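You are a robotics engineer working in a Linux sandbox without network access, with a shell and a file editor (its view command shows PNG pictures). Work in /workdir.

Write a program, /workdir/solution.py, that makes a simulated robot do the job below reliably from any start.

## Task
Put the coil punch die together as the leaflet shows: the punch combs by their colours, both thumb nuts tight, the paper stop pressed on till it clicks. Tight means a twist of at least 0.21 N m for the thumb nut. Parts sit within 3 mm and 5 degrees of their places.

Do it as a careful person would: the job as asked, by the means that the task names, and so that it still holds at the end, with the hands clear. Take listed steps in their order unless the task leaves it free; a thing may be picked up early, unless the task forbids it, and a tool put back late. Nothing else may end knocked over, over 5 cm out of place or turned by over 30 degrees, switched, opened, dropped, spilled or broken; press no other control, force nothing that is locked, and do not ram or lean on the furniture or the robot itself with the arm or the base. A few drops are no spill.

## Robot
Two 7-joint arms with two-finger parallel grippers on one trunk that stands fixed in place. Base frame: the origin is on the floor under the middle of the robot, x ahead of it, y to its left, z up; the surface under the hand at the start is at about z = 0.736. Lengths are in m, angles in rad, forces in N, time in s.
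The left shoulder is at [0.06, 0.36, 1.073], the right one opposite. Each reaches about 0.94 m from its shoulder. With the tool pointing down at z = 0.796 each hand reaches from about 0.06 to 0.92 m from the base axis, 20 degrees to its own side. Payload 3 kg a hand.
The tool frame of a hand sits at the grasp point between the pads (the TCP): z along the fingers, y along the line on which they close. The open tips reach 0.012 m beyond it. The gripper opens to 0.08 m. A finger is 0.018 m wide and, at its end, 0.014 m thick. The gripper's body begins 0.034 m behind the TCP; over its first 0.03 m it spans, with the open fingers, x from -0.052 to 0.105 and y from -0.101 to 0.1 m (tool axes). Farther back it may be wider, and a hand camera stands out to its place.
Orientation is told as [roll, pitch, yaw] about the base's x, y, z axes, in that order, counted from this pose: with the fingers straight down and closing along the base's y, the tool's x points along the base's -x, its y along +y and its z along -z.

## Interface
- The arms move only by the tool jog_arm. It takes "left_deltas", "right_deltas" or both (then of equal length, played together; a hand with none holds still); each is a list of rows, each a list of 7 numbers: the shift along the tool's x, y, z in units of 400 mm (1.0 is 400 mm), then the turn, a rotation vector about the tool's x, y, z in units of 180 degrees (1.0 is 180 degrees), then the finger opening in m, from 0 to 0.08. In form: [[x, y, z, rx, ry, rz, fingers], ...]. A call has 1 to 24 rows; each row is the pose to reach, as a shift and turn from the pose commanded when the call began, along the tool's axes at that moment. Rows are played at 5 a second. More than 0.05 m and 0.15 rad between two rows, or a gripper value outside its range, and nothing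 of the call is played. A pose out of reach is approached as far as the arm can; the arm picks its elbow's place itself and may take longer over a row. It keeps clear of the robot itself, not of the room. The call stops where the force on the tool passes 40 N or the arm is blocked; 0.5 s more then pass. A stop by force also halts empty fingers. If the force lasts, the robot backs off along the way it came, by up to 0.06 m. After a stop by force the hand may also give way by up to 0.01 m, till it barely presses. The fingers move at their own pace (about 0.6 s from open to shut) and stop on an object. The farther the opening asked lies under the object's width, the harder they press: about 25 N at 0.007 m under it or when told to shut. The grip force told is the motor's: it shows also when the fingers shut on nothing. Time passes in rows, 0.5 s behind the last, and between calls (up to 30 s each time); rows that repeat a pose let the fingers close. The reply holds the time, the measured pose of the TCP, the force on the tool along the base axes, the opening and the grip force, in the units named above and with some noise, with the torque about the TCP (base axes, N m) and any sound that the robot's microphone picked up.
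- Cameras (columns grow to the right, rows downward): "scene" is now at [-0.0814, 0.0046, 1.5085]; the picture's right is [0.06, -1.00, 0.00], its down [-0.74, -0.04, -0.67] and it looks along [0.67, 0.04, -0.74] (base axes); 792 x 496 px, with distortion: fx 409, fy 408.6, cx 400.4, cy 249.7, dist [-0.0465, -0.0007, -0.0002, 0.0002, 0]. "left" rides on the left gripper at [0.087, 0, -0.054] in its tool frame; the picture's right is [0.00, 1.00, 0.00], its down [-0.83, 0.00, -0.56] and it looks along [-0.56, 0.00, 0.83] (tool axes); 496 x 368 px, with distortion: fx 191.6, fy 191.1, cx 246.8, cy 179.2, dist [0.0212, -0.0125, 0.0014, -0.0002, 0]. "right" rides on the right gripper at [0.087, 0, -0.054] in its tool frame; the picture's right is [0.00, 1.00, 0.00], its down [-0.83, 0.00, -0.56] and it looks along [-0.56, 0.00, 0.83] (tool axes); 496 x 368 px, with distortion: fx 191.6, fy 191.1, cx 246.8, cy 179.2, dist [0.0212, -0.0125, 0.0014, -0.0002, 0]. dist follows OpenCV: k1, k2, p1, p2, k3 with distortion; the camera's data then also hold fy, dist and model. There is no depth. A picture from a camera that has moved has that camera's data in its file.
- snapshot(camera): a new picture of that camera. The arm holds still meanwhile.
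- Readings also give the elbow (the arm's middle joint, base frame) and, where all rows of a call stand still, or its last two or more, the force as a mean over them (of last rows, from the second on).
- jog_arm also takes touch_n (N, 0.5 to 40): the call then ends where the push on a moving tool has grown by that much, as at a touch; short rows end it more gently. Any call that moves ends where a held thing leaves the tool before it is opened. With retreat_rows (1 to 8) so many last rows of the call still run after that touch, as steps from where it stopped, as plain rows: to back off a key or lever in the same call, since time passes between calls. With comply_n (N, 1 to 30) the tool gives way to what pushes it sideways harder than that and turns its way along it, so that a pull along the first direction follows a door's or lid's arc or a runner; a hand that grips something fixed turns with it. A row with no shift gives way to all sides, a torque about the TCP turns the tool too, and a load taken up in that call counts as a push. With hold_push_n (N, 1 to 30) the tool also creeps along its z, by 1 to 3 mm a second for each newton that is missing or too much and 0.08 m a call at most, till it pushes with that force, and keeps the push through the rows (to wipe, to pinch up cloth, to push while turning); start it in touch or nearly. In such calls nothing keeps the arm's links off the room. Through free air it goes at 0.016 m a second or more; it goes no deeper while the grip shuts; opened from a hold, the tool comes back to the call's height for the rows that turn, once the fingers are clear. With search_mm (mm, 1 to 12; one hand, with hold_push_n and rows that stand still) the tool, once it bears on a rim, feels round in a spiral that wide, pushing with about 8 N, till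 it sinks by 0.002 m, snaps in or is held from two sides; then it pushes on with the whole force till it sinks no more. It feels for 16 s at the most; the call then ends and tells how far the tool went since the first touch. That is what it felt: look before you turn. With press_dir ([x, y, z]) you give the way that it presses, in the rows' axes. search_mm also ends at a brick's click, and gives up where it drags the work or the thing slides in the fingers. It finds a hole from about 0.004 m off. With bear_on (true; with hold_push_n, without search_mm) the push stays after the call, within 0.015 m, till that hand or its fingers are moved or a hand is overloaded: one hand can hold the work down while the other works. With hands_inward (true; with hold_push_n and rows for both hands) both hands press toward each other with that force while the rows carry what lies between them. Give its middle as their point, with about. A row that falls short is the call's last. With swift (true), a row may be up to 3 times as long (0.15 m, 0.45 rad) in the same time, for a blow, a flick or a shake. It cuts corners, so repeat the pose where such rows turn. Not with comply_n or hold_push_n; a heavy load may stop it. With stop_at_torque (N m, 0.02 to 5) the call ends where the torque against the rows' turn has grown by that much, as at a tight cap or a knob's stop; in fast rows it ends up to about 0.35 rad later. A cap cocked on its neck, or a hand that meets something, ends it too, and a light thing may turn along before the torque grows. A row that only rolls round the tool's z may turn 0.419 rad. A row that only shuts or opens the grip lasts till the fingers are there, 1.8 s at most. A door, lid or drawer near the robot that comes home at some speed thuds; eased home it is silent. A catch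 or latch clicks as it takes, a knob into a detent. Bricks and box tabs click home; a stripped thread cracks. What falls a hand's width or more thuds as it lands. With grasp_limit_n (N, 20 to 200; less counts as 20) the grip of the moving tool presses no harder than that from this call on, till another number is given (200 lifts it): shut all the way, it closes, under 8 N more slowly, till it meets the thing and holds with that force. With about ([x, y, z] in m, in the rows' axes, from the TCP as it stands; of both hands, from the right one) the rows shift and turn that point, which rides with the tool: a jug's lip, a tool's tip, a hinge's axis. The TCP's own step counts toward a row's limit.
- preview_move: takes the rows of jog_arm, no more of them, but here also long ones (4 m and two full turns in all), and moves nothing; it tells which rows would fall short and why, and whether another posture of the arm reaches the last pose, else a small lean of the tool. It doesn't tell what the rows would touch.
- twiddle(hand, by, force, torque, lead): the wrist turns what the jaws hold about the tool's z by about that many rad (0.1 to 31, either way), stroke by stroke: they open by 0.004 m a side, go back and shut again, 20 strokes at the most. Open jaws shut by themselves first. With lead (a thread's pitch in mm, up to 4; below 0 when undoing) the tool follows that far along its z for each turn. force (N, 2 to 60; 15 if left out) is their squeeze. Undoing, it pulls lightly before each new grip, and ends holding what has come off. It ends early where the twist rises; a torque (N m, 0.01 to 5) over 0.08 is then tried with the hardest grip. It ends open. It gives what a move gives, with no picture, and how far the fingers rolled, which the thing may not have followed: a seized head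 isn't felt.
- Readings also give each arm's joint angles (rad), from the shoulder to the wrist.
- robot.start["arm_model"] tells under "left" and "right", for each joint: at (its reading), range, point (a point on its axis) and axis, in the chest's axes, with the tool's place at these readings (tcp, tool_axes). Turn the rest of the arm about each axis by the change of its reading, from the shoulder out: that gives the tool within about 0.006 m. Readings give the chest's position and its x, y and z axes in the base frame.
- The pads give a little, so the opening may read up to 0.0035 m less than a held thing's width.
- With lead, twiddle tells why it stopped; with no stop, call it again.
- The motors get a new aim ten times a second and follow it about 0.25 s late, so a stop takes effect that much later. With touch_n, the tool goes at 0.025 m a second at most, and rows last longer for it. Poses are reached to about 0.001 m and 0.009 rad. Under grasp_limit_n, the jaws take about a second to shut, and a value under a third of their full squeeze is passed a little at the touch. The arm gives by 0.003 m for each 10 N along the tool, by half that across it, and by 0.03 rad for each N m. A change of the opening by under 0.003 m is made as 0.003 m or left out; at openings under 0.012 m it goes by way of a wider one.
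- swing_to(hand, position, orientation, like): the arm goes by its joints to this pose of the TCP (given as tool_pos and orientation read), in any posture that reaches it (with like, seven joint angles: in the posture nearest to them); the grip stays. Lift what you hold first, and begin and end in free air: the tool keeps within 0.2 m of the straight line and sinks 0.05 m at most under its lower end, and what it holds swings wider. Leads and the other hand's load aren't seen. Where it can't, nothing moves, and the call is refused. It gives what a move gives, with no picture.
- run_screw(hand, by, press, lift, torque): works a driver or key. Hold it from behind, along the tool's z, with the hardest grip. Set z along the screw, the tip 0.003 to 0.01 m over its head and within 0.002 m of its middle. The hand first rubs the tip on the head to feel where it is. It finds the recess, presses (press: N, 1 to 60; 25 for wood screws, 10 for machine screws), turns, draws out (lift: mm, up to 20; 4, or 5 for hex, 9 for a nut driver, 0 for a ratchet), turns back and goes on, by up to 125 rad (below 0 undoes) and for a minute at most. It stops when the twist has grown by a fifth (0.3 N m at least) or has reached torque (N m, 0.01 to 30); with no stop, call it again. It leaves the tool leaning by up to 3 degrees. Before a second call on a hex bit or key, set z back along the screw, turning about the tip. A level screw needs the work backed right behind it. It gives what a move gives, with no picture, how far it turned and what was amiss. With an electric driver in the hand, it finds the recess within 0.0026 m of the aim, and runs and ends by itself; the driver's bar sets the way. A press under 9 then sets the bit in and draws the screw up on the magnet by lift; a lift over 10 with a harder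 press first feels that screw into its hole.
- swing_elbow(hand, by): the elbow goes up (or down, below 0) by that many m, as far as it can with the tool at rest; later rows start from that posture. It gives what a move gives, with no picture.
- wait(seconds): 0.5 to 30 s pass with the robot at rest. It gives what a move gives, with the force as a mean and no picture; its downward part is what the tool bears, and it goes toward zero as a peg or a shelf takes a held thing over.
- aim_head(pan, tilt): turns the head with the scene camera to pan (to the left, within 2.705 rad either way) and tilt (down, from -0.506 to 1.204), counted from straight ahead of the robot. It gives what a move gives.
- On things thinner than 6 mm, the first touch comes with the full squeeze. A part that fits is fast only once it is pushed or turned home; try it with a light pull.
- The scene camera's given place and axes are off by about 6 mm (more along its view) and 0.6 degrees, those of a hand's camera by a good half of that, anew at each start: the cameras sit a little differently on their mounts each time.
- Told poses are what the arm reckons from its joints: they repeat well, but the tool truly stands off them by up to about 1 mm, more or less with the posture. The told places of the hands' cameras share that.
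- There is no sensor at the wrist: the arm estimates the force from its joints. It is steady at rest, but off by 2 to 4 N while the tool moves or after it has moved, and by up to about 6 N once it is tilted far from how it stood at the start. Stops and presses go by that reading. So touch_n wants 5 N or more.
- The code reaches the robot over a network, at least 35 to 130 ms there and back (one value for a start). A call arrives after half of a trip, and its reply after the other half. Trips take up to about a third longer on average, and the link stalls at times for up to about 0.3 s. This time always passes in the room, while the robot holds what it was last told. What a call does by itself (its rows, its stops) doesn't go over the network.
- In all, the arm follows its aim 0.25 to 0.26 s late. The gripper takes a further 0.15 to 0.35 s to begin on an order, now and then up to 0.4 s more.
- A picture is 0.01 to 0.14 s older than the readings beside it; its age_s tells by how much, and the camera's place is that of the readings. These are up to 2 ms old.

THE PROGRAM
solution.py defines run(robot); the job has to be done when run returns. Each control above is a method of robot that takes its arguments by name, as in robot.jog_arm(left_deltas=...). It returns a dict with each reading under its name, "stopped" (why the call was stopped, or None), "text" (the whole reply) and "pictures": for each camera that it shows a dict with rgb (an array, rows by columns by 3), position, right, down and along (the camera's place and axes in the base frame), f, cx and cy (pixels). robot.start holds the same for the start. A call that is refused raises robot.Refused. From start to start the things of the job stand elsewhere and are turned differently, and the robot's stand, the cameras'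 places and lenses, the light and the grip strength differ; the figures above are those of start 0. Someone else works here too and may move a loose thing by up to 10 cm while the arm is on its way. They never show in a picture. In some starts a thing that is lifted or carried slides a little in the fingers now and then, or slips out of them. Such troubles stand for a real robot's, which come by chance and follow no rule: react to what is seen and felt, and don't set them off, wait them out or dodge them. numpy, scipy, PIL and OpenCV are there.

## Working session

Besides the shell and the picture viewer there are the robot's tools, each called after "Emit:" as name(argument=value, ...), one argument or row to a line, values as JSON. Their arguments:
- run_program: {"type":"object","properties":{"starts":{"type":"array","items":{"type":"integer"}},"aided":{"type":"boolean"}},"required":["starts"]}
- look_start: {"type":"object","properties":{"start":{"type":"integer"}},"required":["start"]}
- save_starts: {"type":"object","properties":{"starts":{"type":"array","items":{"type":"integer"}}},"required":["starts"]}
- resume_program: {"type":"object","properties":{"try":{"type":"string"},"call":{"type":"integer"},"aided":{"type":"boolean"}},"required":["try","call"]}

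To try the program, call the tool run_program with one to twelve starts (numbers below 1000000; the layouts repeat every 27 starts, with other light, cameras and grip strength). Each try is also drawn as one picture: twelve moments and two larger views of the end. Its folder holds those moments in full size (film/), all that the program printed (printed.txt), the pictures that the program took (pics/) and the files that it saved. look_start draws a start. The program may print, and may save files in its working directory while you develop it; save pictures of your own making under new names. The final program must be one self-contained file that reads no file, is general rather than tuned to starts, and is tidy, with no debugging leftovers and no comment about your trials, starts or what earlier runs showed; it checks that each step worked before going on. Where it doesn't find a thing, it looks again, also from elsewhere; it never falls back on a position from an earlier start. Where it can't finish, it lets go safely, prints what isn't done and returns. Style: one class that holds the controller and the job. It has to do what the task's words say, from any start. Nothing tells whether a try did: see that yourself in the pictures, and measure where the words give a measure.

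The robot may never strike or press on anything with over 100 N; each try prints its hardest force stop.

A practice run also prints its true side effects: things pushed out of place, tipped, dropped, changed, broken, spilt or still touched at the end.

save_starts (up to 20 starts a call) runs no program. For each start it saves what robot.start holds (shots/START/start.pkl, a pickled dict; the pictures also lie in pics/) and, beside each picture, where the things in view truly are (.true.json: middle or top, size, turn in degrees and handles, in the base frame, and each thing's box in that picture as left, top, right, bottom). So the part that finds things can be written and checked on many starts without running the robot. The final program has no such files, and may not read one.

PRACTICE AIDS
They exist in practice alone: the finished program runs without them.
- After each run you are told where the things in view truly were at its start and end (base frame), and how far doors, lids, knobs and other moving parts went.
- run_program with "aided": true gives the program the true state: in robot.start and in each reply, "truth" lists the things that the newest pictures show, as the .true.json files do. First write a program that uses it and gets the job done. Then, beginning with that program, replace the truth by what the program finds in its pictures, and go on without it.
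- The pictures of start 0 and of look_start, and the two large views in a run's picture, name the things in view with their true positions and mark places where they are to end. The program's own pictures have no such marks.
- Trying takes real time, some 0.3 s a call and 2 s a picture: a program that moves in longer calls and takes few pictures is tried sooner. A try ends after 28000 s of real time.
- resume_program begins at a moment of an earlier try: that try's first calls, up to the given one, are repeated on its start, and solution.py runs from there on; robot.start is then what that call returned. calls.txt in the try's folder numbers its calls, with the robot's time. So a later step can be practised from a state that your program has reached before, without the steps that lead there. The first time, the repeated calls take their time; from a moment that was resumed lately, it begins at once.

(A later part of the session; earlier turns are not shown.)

Emit:
run_program(
  starts=[190,194,196,200,203,205,208,212],
  aided=true,
)

```text
start 190: the program ran to its end; ended at 2290 s after 1334 calls; force stops 0; side effects: none; picture: runs/033_start190/film.png
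truly, at the start (base frame, m): die shoe middle [0.724, 0.126, 0.787], turned 152.0 degrees; chip pan middle [0.555, 0.134, 0.739], turned -97.0 degrees; die plate middle [0.556, 0.395, 0.757], turned -83.0 degrees; guide plate middle [0.635, 0.404, 0.758], turned -83.0 degrees; top bar middle [0.715, 0.414, 0.758], turned -83.0 degrees; punch comb middle [0.733, -0.029, 0.748], turned 72.0 degrees; punch comb middle [0.816, -0.15, 0.748], turned 176.0 degrees; punch comb middle [0.749, -0.299, 0.753], turned 16.0 degrees; punch comb middle [0.784, -0.195, 0.767], turned -83.0 degrees; punch comb middle [0.772, -0.1, 0.768], turned -83.0 degrees; spacer ring middle [0.642, -0.069, 0.743], turned -84.0 degrees; pillar sleeve middle [0.823, -0.088, 0.741], turned 130.0 degrees; spacer ring middle [0.603, -0.13, 0.749], turned -95.0 degrees; pillar sleeve middle [0.539, -0.106, 0.741], turned -34.0 degrees; thumb nut middle [0.677, -0.239, 0.749], turned 175.0 degrees; thumb nut middle [0.703, -0.327, 0.739], turned -139.0 degrees
truly, at the end (base frame, m): die shoe middle [0.724, 0.126, 0.787], turned 152.0 degrees; chip pan middle [0.718, 0.116, 0.755], turned -28.0 degrees; die plate middle [0.718, 0.116, 0.771], turned -28.0 degrees; guide plate middle [0.718, 0.116, 0.788], turned -28.0 degrees; top bar middle [0.718, 0.115, 0.821], turned -28.0 degrees; pillar sleeve middle [0.643, 0.155, 0.805], turned -125.0 degrees; thumb nut middle [0.793, 0.075, 0.836], turned 147.0 degrees; thumb nut middle [0.643, 0.155, 0.836], turned -90.0 degrees; paper stop middle [0.802, 0.119, 0.766], turned 43.0 degrees; binding disc middle [0.55, 0.692, 0.756], turned -83.0 degrees; binding disc middle [0.544, 0.738, 0.756], turned -83.0 degrees; binding disc middle [0.539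, 0.784, 0.756], turned -83.0 degrees; binding disc middle [0.533, 0.829, 0.756], turned -83.0 degrees; binding disc middle [0.626, 0.725, 0.756], turned -83.0 degrees
The die is put together.

start 194: the program ran to its end; ended at 2305 s after 1319 calls; force stops 0; side effects: none; picture: runs/033_start194/film.png
truly, at the start (base frame, m): die shoe middle [0.725, 0.005, 0.797], turned 95.0 degrees; chip pan middle [0.595, 0.017, 0.749], turned 99.0 degrees; die plate middle [0.61, 0.298, 0.767], turned -90.0 degrees; guide plate middle [0.52, 0.23, 0.746], turned -97.0 degrees; top bar middle [0.828, 0.356, 0.754], turned -116.0 degrees; punch comb middle [0.817, -0.191, 0.761], turned -178.0 degrees; punch comb middle [0.825, -0.286, 0.762], turned 83.0 degrees; punch comb middle [0.788, -0.411, 0.753], turned -95.0 degrees; punch comb middle [0.763, -0.316, 0.777], turned -90.0 degrees; punch comb middle [0.733, -0.23, 0.758], turned -12.0 degrees; spacer ring middle [0.617, -0.202, 0.753], turned -113.0 degrees; pillar sleeve middle [0.482, -0.111, 0.751], turned -25.0 degrees; spacer ring middle [0.683, -0.172, 0.763], turned -88.0 degrees; pillar sleeve middle [0.498, -0.272, 0.751], turned -107.0 degrees; thumb nut middle [0.669, -0.288, 0.759], turned 134.0 degrees; thumb nut middle [0.605, -0.32, 0.759], turned -154.0 degrees
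truly, at the end (base frame, m): die shoe middle [0.725, 0.005, 0.797], turned 95.0 degrees; chip pan middle [0.713, 0.005, 0.765], turned -85.0 degrees; die plate middle [0.713, 0.004, 0.781], turned -85.0 degrees; guide plate middle [0.713, 0.005, 0.798], turned -85.0 degrees; top bar middle [0.712, 0.005, 0.831], turned 95.0 degrees; punch comb middle [0.717, -0.045, 0.804], turned -85.0 degrees; punch comb middle [0.71, 0.029, 0.803], turned 95.0 degrees; punch comb middle [0.713, 0.004, 0.802], turned 95.0 degrees; punch comb middle [0.715, -0.02, 0.803], turned -85.0 degrees; punch comb middle [0.708, 0.054, 0.804], turned 96.0 degrees; pillar sleeve middle [0.721, -0.081, 0.815], turned 18.0 degrees; pillar sleeve middle [0.705, 0.088, 0.815], turned -40.0 degrees; thumb nut middle [0.721, -0.081, 0.846], turned 76.0 degrees; thumb nut middle [0.705, 0.089, 0.846], turned -144.0 degrees; paper stop middle [0.762, -0.064, 0.776], turned -143.0 degrees; binding disc middle [0.641, 0.593, 0.766], turned -90.0 degrees
The die is put together.

start 196: the program ran to its end; ended at 2489 s after 1392 calls; force stops 0; side effects: none; picture: runs/033_start196/film.png
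truly, at the start (base frame, m): die shoe middle [0.607, 0.066, 0.805], turned -172.0 degrees; chip pan middle [0.793, 0.091, 0.757], turned 79.0 degrees; die plate middle [0.625, 0.309, 0.775], turned -93.0 degrees; guide plate middle [0.703, 0.335, 0.776], turned -94.0 degrees; top bar middle [0.785, 0.299, 0.776], turned -93.0 degrees; punch comb middle [0.8, -0.192, 0.769], turned 76.0 degrees; punch comb middle [0.838, -0.3, 0.77], turned 163.0 degrees; punch comb middle [0.693, -0.415, 0.771], turned -124.0 degrees; punch comb middle [0.845, -0.344, 0.77], turned -170.0 degrees; punch comb middle [0.804, -0.252, 0.769], turned 129.0 degrees; spacer ring middle [0.629, -0.171, 0.761], turned -87.0 degrees; pillar sleeve middle [0.486, -0.071, 0.759], turned -42.0 degrees; spacer ring middle [0.699, -0.202, 0.761], turned -80.0 degrees; pillar sleeve middle [0.793, -0.125, 0.759], turned -113.0 degrees; thumb nut middle [0.612, -0.259, 0.767], turned -70.0 degrees; thumb nut middle [0.589, -0.313, 0.767], turned 7.0 degrees
truly, at the end (base frame, m): die shoe middle [0.607, 0.066, 0.805], turned -172.0 degrees; die plate middle [0.609, 0.054, 0.789], turned 8.0 degrees; guide plate middle [0.608, 0.054, 0.806], turned -172.0 degrees; top bar middle [0.609, 0.054, 0.839], turned -172.0 degrees; pillar sleeve middle [0.524, 0.042, 0.822], turned -135.0 degrees; thumb nut middle [0.693, 0.067, 0.854], turned -74.0 degrees; thumb nut middle [0.525, 0.042, 0.854], turned -111.0 degrees; paper stop middle [0.674, 0.108, 0.784], turned -123.0 degrees
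The die is put together.

start 200: the program ran to its end; ended at 4890 s after 3052 calls; force stops 1, the hardest at 40 N; side effects: none; picture: runs/033_start200/film.png
truly, at the start (base frame, m): die shoe middle [0.658, 0.111, 0.787], turned -86.0 degrees; chip pan middle [0.516, 0.169, 0.74], turned 80.0 degrees; die plate middle [0.5, 0.401, 0.758], turned -85.0 degrees; guide plate middle [0.579, 0.408, 0.759], turned -85.0 degrees; top bar middle [0.652, 0.419, 0.759], turned -81.0 degrees; punch comb middle [0.751, 0.031, 0.751], turned -148.0 degrees; punch comb middle [0.784, -0.136, 0.752], turned 140.0 degrees; punch comb middle [0.671, -0.222, 0.749], turned 72.0 degrees; punch comb middle [0.689, -0.165, 0.767], turned 144.0 degrees; punch comb middle [0.795, -0.088, 0.751], turned -5.0 degrees; spacer ring middle [0.532, -0.07, 0.751], turned -84.0 degrees; pillar sleeve middle [0.826, -0.205, 0.741], turned -175.0 degrees; spacer ring middle [0.673, -0.067, 0.744], turned -68.0 degrees; pillar sleeve middle [0.414, 0.095, 0.741], turned -20.0 degrees; thumb nut middle [0.67, -0.118, 0.75], turned -90.0 degrees; thumb nut middle [0.567, -0.147, 0.75], turned -68.0 degrees
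truly, at the end (base frame, m): die shoe middle [0.658, 0.111, 0.787], turned -86.0 degrees; chip pan middle [0.67, 0.112, 0.756], turned 93.0 degrees; die plate middle [0.67, 0.112, 0.772], turned -86.0 degrees; guide plate middle [0.67, 0.112, 0.789], turned -86.0 degrees; top bar middle [0.652, 0.419, 0.759], turned -81.0 degrees; punch comb middle [0.667, 0.161, 0.794], turned -86.0 degrees; punch comb middle [0.672, 0.087, 0.793], turned 94.0 degrees; punch comb middle [0.67, 0.111, 0.792], turned 94.0 degrees; punch comb middle [0.668, 0.136, 0.793], turned -86.0 degrees; punch comb middle [0.673, 0.062, 0.794], turned 94.0 degrees; pillar sleeve middle [0.826, -0.205, 0.741], turned -175.0 degrees; pillar sleeve middle [0.435, 0.036, 0.741], turned -15.0 degrees; thumb nut middle [0.67, -0.118, 0.75], turned -90.0 degrees; thumb nut middle [0.567, -0.147, 0.75], turned -68.0 degrees; paper stop middle [0.574, -0.215, 0.751], turned 47.0 degrees; binding disc middle [0.503, 0.698, 0.757], turned -85.0 degrees
Not done: yellow comb, sleeve, sleeve, top bar, thumb nut, thumb nut, paper stop

start 203: the program ran to its end; ended at 2637 s after 1492 calls; force stops 0; side effects: none; picture: runs/033_start203/film.png
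truly, at the start (base frame, m): die shoe middle [0.64, 0.142, 0.804], turned -102.0 degrees; chip pan middle [0.495, 0.189, 0.756], turned -84.0 degrees; die plate middle [0.604, 0.396, 0.774], turned -96.0 degrees; guide plate middle [0.664, 0.392, 0.775], turned -93.0 degrees; top bar middle [0.763, 0.379, 0.775], turned -96.0 degrees; punch comb middle [0.691, -0.051, 0.765], turned -36.0 degrees; punch comb middle [0.778, -0.208, 0.769], turned 6.0 degrees; punch comb middle [0.578, -0.351, 0.755], turned 147.0 degrees; punch comb middle [0.798, -0.25, 0.769], turned -106.0 degrees; punch comb middle [0.762, -0.093, 0.76], turned -3.0 degrees; spacer ring middle [0.681, -0.123, 0.76], turned -118.0 degrees; pillar sleeve middle [0.416, -0.081, 0.758], turned 38.0 degrees; spacer ring middle [0.664, -0.195, 0.76], turned -99.0 degrees; pillar sleeve middle [0.733, 0.019, 0.758], turned 26.0 degrees; thumb nut middle [0.578, -0.115, 0.766], turned -177.0 degrees; thumb nut middle [0.548, -0.307, 0.761], turned -74.0 degrees
truly, at the end (base frame, m): die shoe middle [0.64, 0.142, 0.804], turned -102.0 degrees; chip pan middle [0.651, 0.139, 0.772], turned -102.0 degrees; die plate middle [0.652, 0.14, 0.788], turned -102.0 degrees; guide plate middle [0.652, 0.14, 0.805], turned -102.0 degrees; top bar middle [0.651, 0.139, 0.838], turned -102.0 degrees; punch comb middle [0.642, 0.091, 0.811], turned 78.0 degrees; punch comb middle [0.647, 0.115, 0.81], turned 78.0 degrees; punch comb middle [0.652, 0.14, 0.809], turned 79.0 degrees; punch comb middle [0.657, 0.164, 0.81], turned -102.0 degrees; punch comb middle [0.663, 0.188, 0.811], turned -102.0 degrees; pillar sleeve middle [0.634, 0.056, 0.822], turned 97.0 degrees; pillar sleeve middle [0.669, 0.223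, 0.822], turned 22.0 degrees; thumb nut middle [0.669, 0.222, 0.853], turned -162.0 degrees; thumb nut middle [0.634, 0.056, 0.853], turned -94.0 degrees; paper stop middle [0.625, 0.219, 0.784], turned -41.0 degrees
The die is put together.

start 205: the program ran to its end; ended at 3397 s after 2183 calls; force stops 0; side effects: none; picture: runs/033_start205/film.png
truly, at the start (base frame, m): die shoe middle [0.633, 0.188, 0.791], turned -59.0 degrees; chip pan middle [0.454, 0.202, 0.743], turned 58.0 degrees; die plate middle [0.527, 0.456, 0.761], turned -94.0 degrees; guide plate middle [0.607, 0.45, 0.762], turned -94.0 degrees; top bar middle [0.772, 0.492, 0.747], turned -146.0 degrees; punch comb middle [0.712, 0.028, 0.755], turned -51.0 degrees; punch comb middle [0.614, -0.063, 0.752], turned 2.0 degrees; punch comb middle [0.627, -0.262, 0.757], turned -64.0 degrees; punch comb middle [0.712, -0.164, 0.756], turned -55.0 degrees; punch comb middle [0.681, -0.095, 0.752], turned -164.0 degrees; spacer ring middle [0.57, -0.017, 0.757], turned -94.0 degrees; pillar sleeve middle [0.486, 0.077, 0.745], turned -25.0 degrees; spacer ring middle [0.47, -0.078, 0.752], turned -102.0 degrees; pillar sleeve middle [0.382, -0.047, 0.745], turned -18.0 degrees; thumb nut middle [0.475, -0.161, 0.753], turned -87.0 degrees; thumb nut middle [0.616, -0.145, 0.753], turned 3.0 degrees
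truly, at the end (base frame, m): die shoe middle [0.633, 0.188, 0.791], turned -59.0 degrees; chip pan middle [0.644, 0.194, 0.759], turned 121.0 degrees; die plate middle [0.643, 0.194, 0.775], turned -59.0 degrees; guide plate middle [0.647, 0.36, 0.77], turned -75.0 degrees; top bar middle [0.772, 0.492, 0.747], turned -146.0 degrees; punch comb middle [0.712, 0.028, 0.755], turned -51.0 degrees; punch comb middle [0.614, -0.063, 0.752], turned 2.0 degrees; punch comb middle [0.627, -0.262, 0.757], turned -64.0 degrees; punch comb middle [0.712, -0.164, 0.756], turned -55.0 degrees; punch comb middle [0.681, -0.095, 0.752], turned -164.0 degrees; spacer ring middle [0.687, 0.121, 0.783], turned -77.0 degrees; pillar sleeve middle [0.486, 0.077, 0.745], turned -25.0 degrees; spacer ring middle [0.599, 0.268, 0.783], turned -96.0 degrees; pillar sleeve middle [0.382, -0.047, 0.745], turned -18.0 degrees; thumb nut middle [0.475, -0.161, 0.753], turned -87.0 degrees; thumb nut middle [0.616, -0.145, 0.753], turned 3.0 degrees
Not done: guide plate, blue comb, yellow comb, red comb, yellow comb, blue comb, sleeve, sleeve, top bar, thumb nut, thumb nut, paper stop

start 208: the program ran to its end; ended at 1814 s after 1000 calls; force stops 0; side effects: none; picture: runs/033_start208/film.png
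truly, at the start (base frame, m): die shoe middle [0.541, 0.169, 0.788], turned 78.0 degrees; chip pan middle [0.421, 0.304, 0.74], turned -81.0 degrees; die plate middle [0.529, 0.422, 0.758], turned -93.0 degrees; guide plate middle [0.59, 0.417, 0.759], turned -92.0 degrees; top bar middle [0.67, 0.413, 0.759], turned -92.0 degrees; punch comb middle [0.595, 0.003, 0.752], turned 5.0 degrees; punch comb middle [0.613, -0.137, 0.749], turned -177.0 degrees; punch comb middle [0.708, -0.24, 0.754], turned -57.0 degrees; punch comb middle [0.662, -0.219, 0.763], turned 107.0 degrees; punch comb middle [0.669, -0.098, 0.749], turned -174.0 degrees; spacer ring middle [0.471, -0.061, 0.744], turned -88.0 degrees; pillar sleeve middle [0.673, 0.089, 0.742], turned 98.0 degrees; spacer ring middle [0.521, -0.102, 0.744], turned -112.0 degrees; pillar sleeve middle [0.443, 0.193, 0.742], turned 161.0 degrees; thumb nut middle [0.558, -0.212, 0.75], turned -127.0 degrees; thumb nut middle [0.469, -0.298, 0.746], turned 170.0 degrees
truly, at the end (base frame, m): die shoe middle [0.54, 0.169, 0.788], turned 78.0 degrees; chip pan middle [0.529, 0.171, 0.756], turned -103.0 degrees; die plate middle [0.529, 0.171, 0.772], turned -102.0 degrees; guide plate middle [0.529, 0.171, 0.789], turned -102.0 degrees; top bar middle [0.529, 0.171, 0.822], turned -102.0 degrees; punch comb middle [0.54, 0.219, 0.795], turned -103.0 degrees; punch comb middle [0.534, 0.195, 0.794], turned 78.0 degrees; punch comb middle [0.529, 0.171, 0.793], turned 78.0 degrees; punch comb middle [0.524, 0.147, 0.794], turned 78.0 degrees; punch comb middle [0.518, 0.123, 0.795], turned -103.0 degrees; spacer ring middle [0.547, 0.254, 0.78], turned -86.0 degrees; pillar sleeve middle [0.511, 0.089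, 0.806], turned 68.0 degrees; pillar sleeve middle [0.547, 0.254, 0.806], turned -125.0 degrees; thumb nut middle [0.511, 0.088, 0.837], turned -130.0 degrees; thumb nut middle [0.547, 0.254, 0.837], turned 48.0 degrees; paper stop middle [0.555, 0.091, 0.767], turned 50.0 degrees
The die is put together.

start 212: the program ran to its end; ended at 2461 s after 1422 calls; force stops 0; side effects: none; picture: runs/033_start212/film.png
truly, at the start (base frame, m): die shoe middle [0.599, 0.034, 0.793], turned -88.0 degrees; chip pan middle [0.482, 0.008, 0.746], turned 96.0 degrees; die plate middle [0.537, 0.336, 0.764], turned -95.0 degrees; guide plate middle [0.448, 0.302, 0.743], turned -80.0 degrees; top bar middle [0.727, 0.148, 0.743], turned -105.0 degrees; punch comb middle [0.717, -0.154, 0.757], turned -71.0 degrees; punch comb middle [0.653, -0.214, 0.773], turned -162.0 degrees; punch comb middle [0.696, -0.326, 0.759], turned 101.0 degrees; punch comb middle [0.644, -0.263, 0.773], turned 14.0 degrees; punch comb middle [0.71, -0.198, 0.757], turned -50.0 degrees; spacer ring middle [0.523, -0.147, 0.75], turned -92.0 degrees; pillar sleeve middle [0.524, -0.293, 0.757], turned 32.0 degrees; spacer ring middle [0.479, -0.132, 0.756], turned -100.0 degrees; pillar sleeve middle [0.406, -0.077, 0.747], turned 9.0 degrees; thumb nut middle [0.578, -0.262, 0.756], turned -3.0 degrees; thumb nut middle [0.502, -0.224, 0.756], turned -10.0 degrees
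truly, at the end (base frame, m): die shoe middle [0.599, 0.034, 0.793], turned -88.0 degrees; chip pan middle [0.611, 0.035, 0.762], turned -88.0 degrees; die plate middle [0.611, 0.035, 0.778], turned -88.0 degrees; guide plate middle [0.611, 0.035, 0.795], turned -88.0 degrees; top bar middle [0.611, 0.034, 0.828], turned -88.0 degrees; punch comb middle [0.61, 0.084, 0.8], turned -89.0 degrees; punch comb middle [0.611, 0.06, 0.799], turned -88.0 degrees; punch comb middle [0.611, 0.035, 0.798], turned 92.0 degrees; punch comb middle [0.612, 0.01, 0.799], turned 91.0 degrees; punch comb middle [0.613, -0.015, 0.8], turned -88.0 degrees; spacer ring middle [0.609, 0.12, 0.786], turned -61.0 degrees; pillar sleeve middle [0.613, -0.05, 0.811], turned 51.0 degrees; pillar sleeve middle [0.609, 0.12, 0.811], turned 12.0 degrees; thumb nut middle [0.613, -0.05, 0.843], turned 4.0 degrees; thumb nut middle [0.609, 0.12, 0.843], turned 24.0 degrees; paper stop middle [0.566, 0.106, 0.773], turned -162.0 degrees
The die is put together.
```

```bash
cd /workdir && ./sm 033 40
```

```text
== 033_start190 plans 27
 125 225 83 DROPPED pan [0.558 0.138 0.126] 2/48
 128 229 83 SETBACK the part has slipped out of the jaws
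 129 230 83 HUNT pan [0.558 0.138 0.856]
 278 453 95 DROPPED ring [0.654 -0.01 0.082] 3/12
 281 458 95 SETBACK the part has slipped out of the jaws
 282 459 95 HUNT ring [0.654 -0.011 0.811]
 419 654 106 DROPPED comb [0.721 0.114 0.137] 32/36
 422 658 106 SETBACK the part has slipped out of the jaws
 423 660 106 HUNT comb [0.721 0.114 0.867]
 603 939 140 DROPPED comb [0.558 -0. 0.074] 22/36
 606 944 140 SETBACK the part has slipped out of the jaws
 607 944 140 HUNT comb [0.558 -0. 0.804]
 649 1005 147 SETBACK the part has slipped out of the jaws
 650 1006 147 HUNT comb [0.649 -0.08 0.804]
 898 1387 188 DROPPED plate [0.718 0.115 0.149] 21/24
 901 1391 188 SETBACK the part has slipped out of the jaws
 902 1392 188 HUNT plate [0.719 0.115 0.879]
 948 1459 194 DROPPED nut [0.679 0.008 0.113] 16/24
 951 1464 194 SETBACK the part has slipped out of the jaws
 952 1465 194 HUNT nut [0.679 0.007 0.843]
1082 1791 205 DROPPED nut [0.675 0.071 0.137] 17/36
1085 1795 205 SETBACK the part has slipped out of the jaws
1086 1796 205 HUNT nut [0.675 0.072 0.867]
1224 2133 215 DROPPED stop [0.628 -0.228 0.055] 6/36
1227 2138 215 SETBACK the part has slipped out of the jaws
1228 2139 215 HUNT stop [0.628 -0.228 0.785]
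1334 2290 220 END []
== 033_start194 plans 26
 129 246 74 DROPPED pan [0.643 0.018 0.172] 9/36
 132 250 74 SETBACK the part has slipped out of the jaws
 133 251 74 HUNT pan [0.643 0.018 0.911]
 210 366 78 DROPPED plate [0.61 0.297 0.1] 11/48
 213 370 78 SETBACK the part has slipped out of the jaws
 214 371 78 HUNT plate [0.61 0.297 0.84]
 288 484 86 DROPPED ring [0.721 -0.08 0.183] 12/24
 291 489 86 SETBACK the part has slipped out of the jaws
 292 490 86 HUNT ring [0.721 -0.08 0.922]
 368 604 93 DROPPED plate [0.681 0.054 0.154] 18/36
 371 608 93 SETBACK the part has slipped out of the jaws
 372 609 93 HUNT plate [0.681 0.054 0.895]
 588 921 114 SETBACK the jaws did not close on the part
 623 981 129 DROPPED comb [0.669 -0.25 0.076] 11/36
 626 985 129 SETBACK the part has slipped out of the jaws
 627 986 129 HUNT comb [0.669 -0.25 0.815]
 841 1324 170 DROPPED sleeve [0.613 -0.095 0.103] 13/24
 844 1329 170 SETBACK the part has slipped out of the jaws
 845 1330 170 HUNT sleeve [0.613 -0.095 0.842]
1127 2027 195 DROPPED stop [0.553 -0.082 0.045] 20/24
1130 2031 195 SETBACK the part has slipped out of the jaws
1131 2032 195 HUNT stop [0.553 -0.082 0.784]
1206 2139 206 SETBACK the part cannot be put there as it is held
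1253 2209 211 SETBACK the part is not where it was
1319 2304 215 END []
== 033_start196 plans 27
 113 222 69 SETBACK the fingers met something
 127 240 81 SLIDE pan 0 [-0.057 -0.02 0.] 2.396757679068104
 183 329 84 DROPPED pan [0.723 0.017 0.21] 17/48
 186 333 84 SETBACK the part has slipped out of the jaws
 187 334 84 HUNT pan [0.723 0.018 0.958]
 219 382 102 SLIDE pan 0 [-0.035 -0.019 0.] 2.6052691375105637
 438 722 133 DROPPED ring [0.694 0.074 0.185] 24/36
 441 726 133 SETBACK the part has slipped out of the jaws
 442 727 133 HUNT ring [0.694 0.074 0.932]
 473 772 455 SETBACK no hand can take hold of the part
 499 834 457 DROPPED plate [0.7 0.323 0.069] 1/36
 502 839 457 SETBACK the part has slipped out of the jaws
 503 840 457 HUNT plate [0.7 0.323 0.816]
 638 1028 470 DROPPED comb [0.647 -0.093 0.109] 16/24
 641 1033 470 SETBACK the part has slipped out of the jaws
 642 1034 470 HUNT comb [0.646 -0.093 0.857]
 867 1370 494 DROPPED plate [0.609 0.055 0.141] 23/24
 870 1374 494 SETBACK the part has slipped out of the jaws
 871 1375 494 HUNT plate [0.609 0.055 0.889]
 915 1438 501 DROPPED nut [0.556 -0.103 0.109] 14/24
 918 1442 501 SETBACK the part has slipped out of the jaws
 919 1443 501 HUNT nut [0.556 -0.103 0.857]
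1048 1803 518 DROPPED nut [0.506 -0.179 0.074] 26/36
1051 1808 518 SETBACK the part has slipped out of the jaws
1052 1808 518 HUNT nut [0.506 -0.178 0.821]
1241 2266 541 DROPPED stop [0.641 -0.38 0.093] 10/48
1244 2270 541 SETBACK the part has slipped out of the jaws
1245 2271 541 HUNT stop [0.641 -0.38 0.841]
1392 2488 555 END []
== 033_start200 plans 28
 124 221 73 DROPPED pan [0.517 0.174 0.148] 12/48
 127 225 73 SETBACK the part has slipped out of the jaws
 128 226 73 HUNT pan [0.517 0.174 0.879]
 297 478 106 DROPPED plate [0.657 0.154 0.163] 20/36
 300 483 106 SETBACK the part has slipped out of the jaws
 301 484 106 HUNT plate [0.657 0.154 0.894]
 380 612 115 DROPPED ring [0.576 -0.04 0.094] 7/36
 383 616 115 SETBACK the part has slipped out of the jaws
 384 618 115 HUNT ring [0.576 -0.04 0.825]
 462 733 124 DROPPED ring [0.685 0.054 0.155] 17/36
 465 737 124 SETBACK the part has slipped out of the jaws
 466 738 124 HUNT ring [0.685 0.054 0.885]
 547 858 131 DROPPED plate [0.596 0.386 0.159] 13/24
 550 862 131 SETBACK the part has slipped out of the jaws
 551 864 131 HUNT plate [0.596 0.386 0.889]
 589 914 134 SETBACK the part has slipped out of the jaws
 590 915 134 HUNT plate [0.596 0.386 0.794]
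 726 1104 147 DROPPED comb [0.672 0.087 0.161] 24/36
 729 1108 147 SETBACK the part has slipped out of the jaws
 730 1109 147 HUNT comb [0.672 0.087 0.891]
1154 1749 227 DROPPED comb [0.682 0. 0.167] 13/36
1157 1753 227 SETBACK the part has slipped out of the jaws
1158 1754 227 HUNT comb [0.682 0. 0.897]
1230 1887 234 SETBACK the part does not go home
1306 2034 238 SETBACK the part does not go home
1378 2183 244 SETBACK the part does not go home
1451 2319 250 SETBACK the part does not go home
1521 2425 266 SLIDE comb 0 [0.014 -0.058 0.] 1.9188394086909322
1576 2520 278 DROPPED comb [0.788 -0.088 0.058] 1/48
1579 2524 278 SETBACK the part has slipped out of the jaws
1580 2525 278 HUNT comb [0.788 -0.088 0.789]
1683 2712 305 SETBACK the part does not go home
1735 2788 310 SETBACK the part has slipped out of the jaws
1736 2789 310 HUNT comb [0.496 0.149 0.792]
1798 2910 319 SETBACK the part does not go home
1867 3010 326 SETBACK the part is not to be seen
1868 3011 326 HUNT comb [0.659 0.111 0.731]
2152 3463 379 SETBACK the part is not to be seen
2153 3464 379 HUNT comb [0.659 0.111 0.731]
2450 3936 436 SETBACK the part is not to be seen
== 033_start203 plans 30
 120 222 87 DROPPED pan [0.652 0.144 0.218] 22/24
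 123 226 87 SETBACK the part has slipped out of the jaws
 124 227 87 HUNT pan [0.652 0.144 0.966]
 356 603 154 DROPPED plate [0.603 0.394 0.151] 11/24
 359 607 154 SETBACK the part has slipped out of the jaws
 360 608 154 HUNT plate [0.603 0.394 0.898]
 435 724 162 DROPPED ring [0.667 -0.125 0.089] 3/12
 438 728 162 SETBACK the part has slipped out of the jaws
 439 729 162 HUNT ring [0.667 -0.125 0.837]
 716 1168 204 DROPPED comb [0.65 0.03 0.159] 22/48
 719 1173 204 SETBACK the part has slipped out of the jaws
 720 1174 204 HUNT comb [0.651 0.03 0.906]
 953 1554 254 DROPPED sleeve [0.46 -0.064 0.063] 2/12
 956 1559 254 SETBACK the part has slipped out of the jaws
 957 1560 254 HUNT sleeve [0.461 -0.064 0.81]
1079 1742 267 DROPPED nut [0.553 -0.293 0.093] 13/36
1082 1746 267 SETBACK the part has slipped out of the jaws
1083 1747 267 HUNT nut [0.553 -0.293 0.84]
1334 2398 294 HUNT stop [0.558 -0.252 0.777]
1378 2459 297 DROPPED stop [0.585 -0.168 0.073] 2/72
1381 2463 297 SETBACK the part has slipped out of the jaws
1382 2464 297 HUNT stop [0.585 -0.168 0.821]
1492 2637 306 END []
== 033_start205 plans 10
 104 203 80 SETBACK the part is not where it was
 163 284 83 DROPPED plate [0.528 0.454 0.146] 10/24
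 166 288 83 SETBACK the part has slipped out of the jaws
 167 289 83 HUNT plate [0.528 0.454 0.88]
 240 396 92 DROPPED ring [0.603 0.244 0.137] 10/12
 243 401 92 SETBACK the part has slipped out of the jaws
 244 402 92 HUNT ring [0.603 0.243 0.871]
 321 512 100 DROPPED ring [0.517 0.03 0.083] 7/24
 324 516 100 SETBACK the part has slipped out of the jaws
 325 518 100 HUNT ring [0.517 0.029 0.817]
 399 622 106 DROPPED plate [0.638 0.362 0.108] 4/24
 402 626 106 SETBACK the part has slipped out of the jaws
 403 628 106 HUNT plate [0.638 0.362 0.842]
 528 820 128 SETBACK the part is not where it was
 542 840 132 HUNT plate [0.609 0.265 0.795]
 784 1220 173 REFUSED swing_to it found no way there; nothing moved
 857 1337 187 SETBACK the part is not to be seen
 858 1338 187 HUNT plate [0.633 0.188 0.734]
1191 1857 238 SETBACK the part is not to be seen
1192 1858 238 HUNT plate [0.633 0.188 0.734]
1531 2386 284 SETBACK the part is not to be seen
1532 2387 284 HUNT plate [0.633 0.188 0.734]
1858 2887 327 SETBACK the part is not to be seen
1859 2888 327 HUNT plate [0.633 0.188 0.734]
2183 3397 368 END ['guide plate', 'blue comb', 'yellow comb', 'red comb', 'yellow comb', 'blue comb', 'sleeve', 'sleeve', 'top bar', 'thumb nut', 'thumb nut', 'paper stop
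== 033_start208 plans 20
 88 182 69 HUNT nut [0.557 -0.147 0.732]
 208 357 87 DROPPED ring [0.523 -0.102 0.067] 1/48
 211 362 87 SETBACK the part has slipped out of the jaws
 212 363 87 HUNT ring [0.523 -0.102 0.798]
 476 759 117 DROPPED comb [0.632 0.032 0.075] 20/36
 479 764 117 SETBACK the part has slipped out of the jaws
 480 765 117 HUNT comb [0.632 0.032 0.807]
 666 1052 145 DROPPED sleeve [0.548 0.254 0.161] 44/48
 669 1057 145 SETBACK the part has slipped out of the jaws
 670 1058 145 HUNT sleeve [0.548 0.253 0.892]
 932 1715 165 DROPPED stop [0.521 -0.121 0.079] 9/36
 935 1719 165 SETBACK the part has slipped out of the jaws
 936 1720 165 HUNT stop [0.521 -0.121 0.81]
1000 1814 169 END []
== 033_start212 plans 20
 121 227 73 DROPPED pan [0.611 0.04 0.222] 19/24
 124 232 73 SETBACK the part has slipped out of the jaws
 125 233 73 HUNT pan [0.612 0.04 0.959]
 201 342 84 DROPPED plate [0.538 0.335 0.071] 1/48
 204 347 84 SETBACK the part has slipped out of the jaws
 205 348 84 HUNT plate [0.538 0.335 0.806]
 279 468 92 DROPPED ring [0.615 -0.051 0.171] 28/36
 282 472 92 SETBACK the part has slipped out of the jaws
 283 473 92 HUNT ring [0.615 -0.051 0.907]
 331 540 98 DROPPED ring [0.606 0.098 0.141] 33/36
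 334 544 98 SETBACK the part has slipped out of the jaws
 335 545 98 HUNT ring [0.606 0.097 0.877]
 469 740 111 DROPPED comb [0.612 0.011 0.122] 23/24
 472 744 111 SETBACK the part has slipped out of the jaws
 473 745 111 HUNT comb [0.612 0.011 0.858]
1057 1662 239 DROPPED sleeve [0.451 -0.051 0.064] 2/12
1060 1666 239 SETBACK the part has slipped out of the jaws
1061 1667 239 HUNT sleeve [0.451 -0.051 0.801]
1252 2080 256 DROPPED nut [0.608 0.12 0.182] 38/48
1255 2084 256 SETBACK the part has slipped out of the jaws
1256 2086 256 HUNT nut [0.608 0.12 0.918]
1422 2461 267 END []
```

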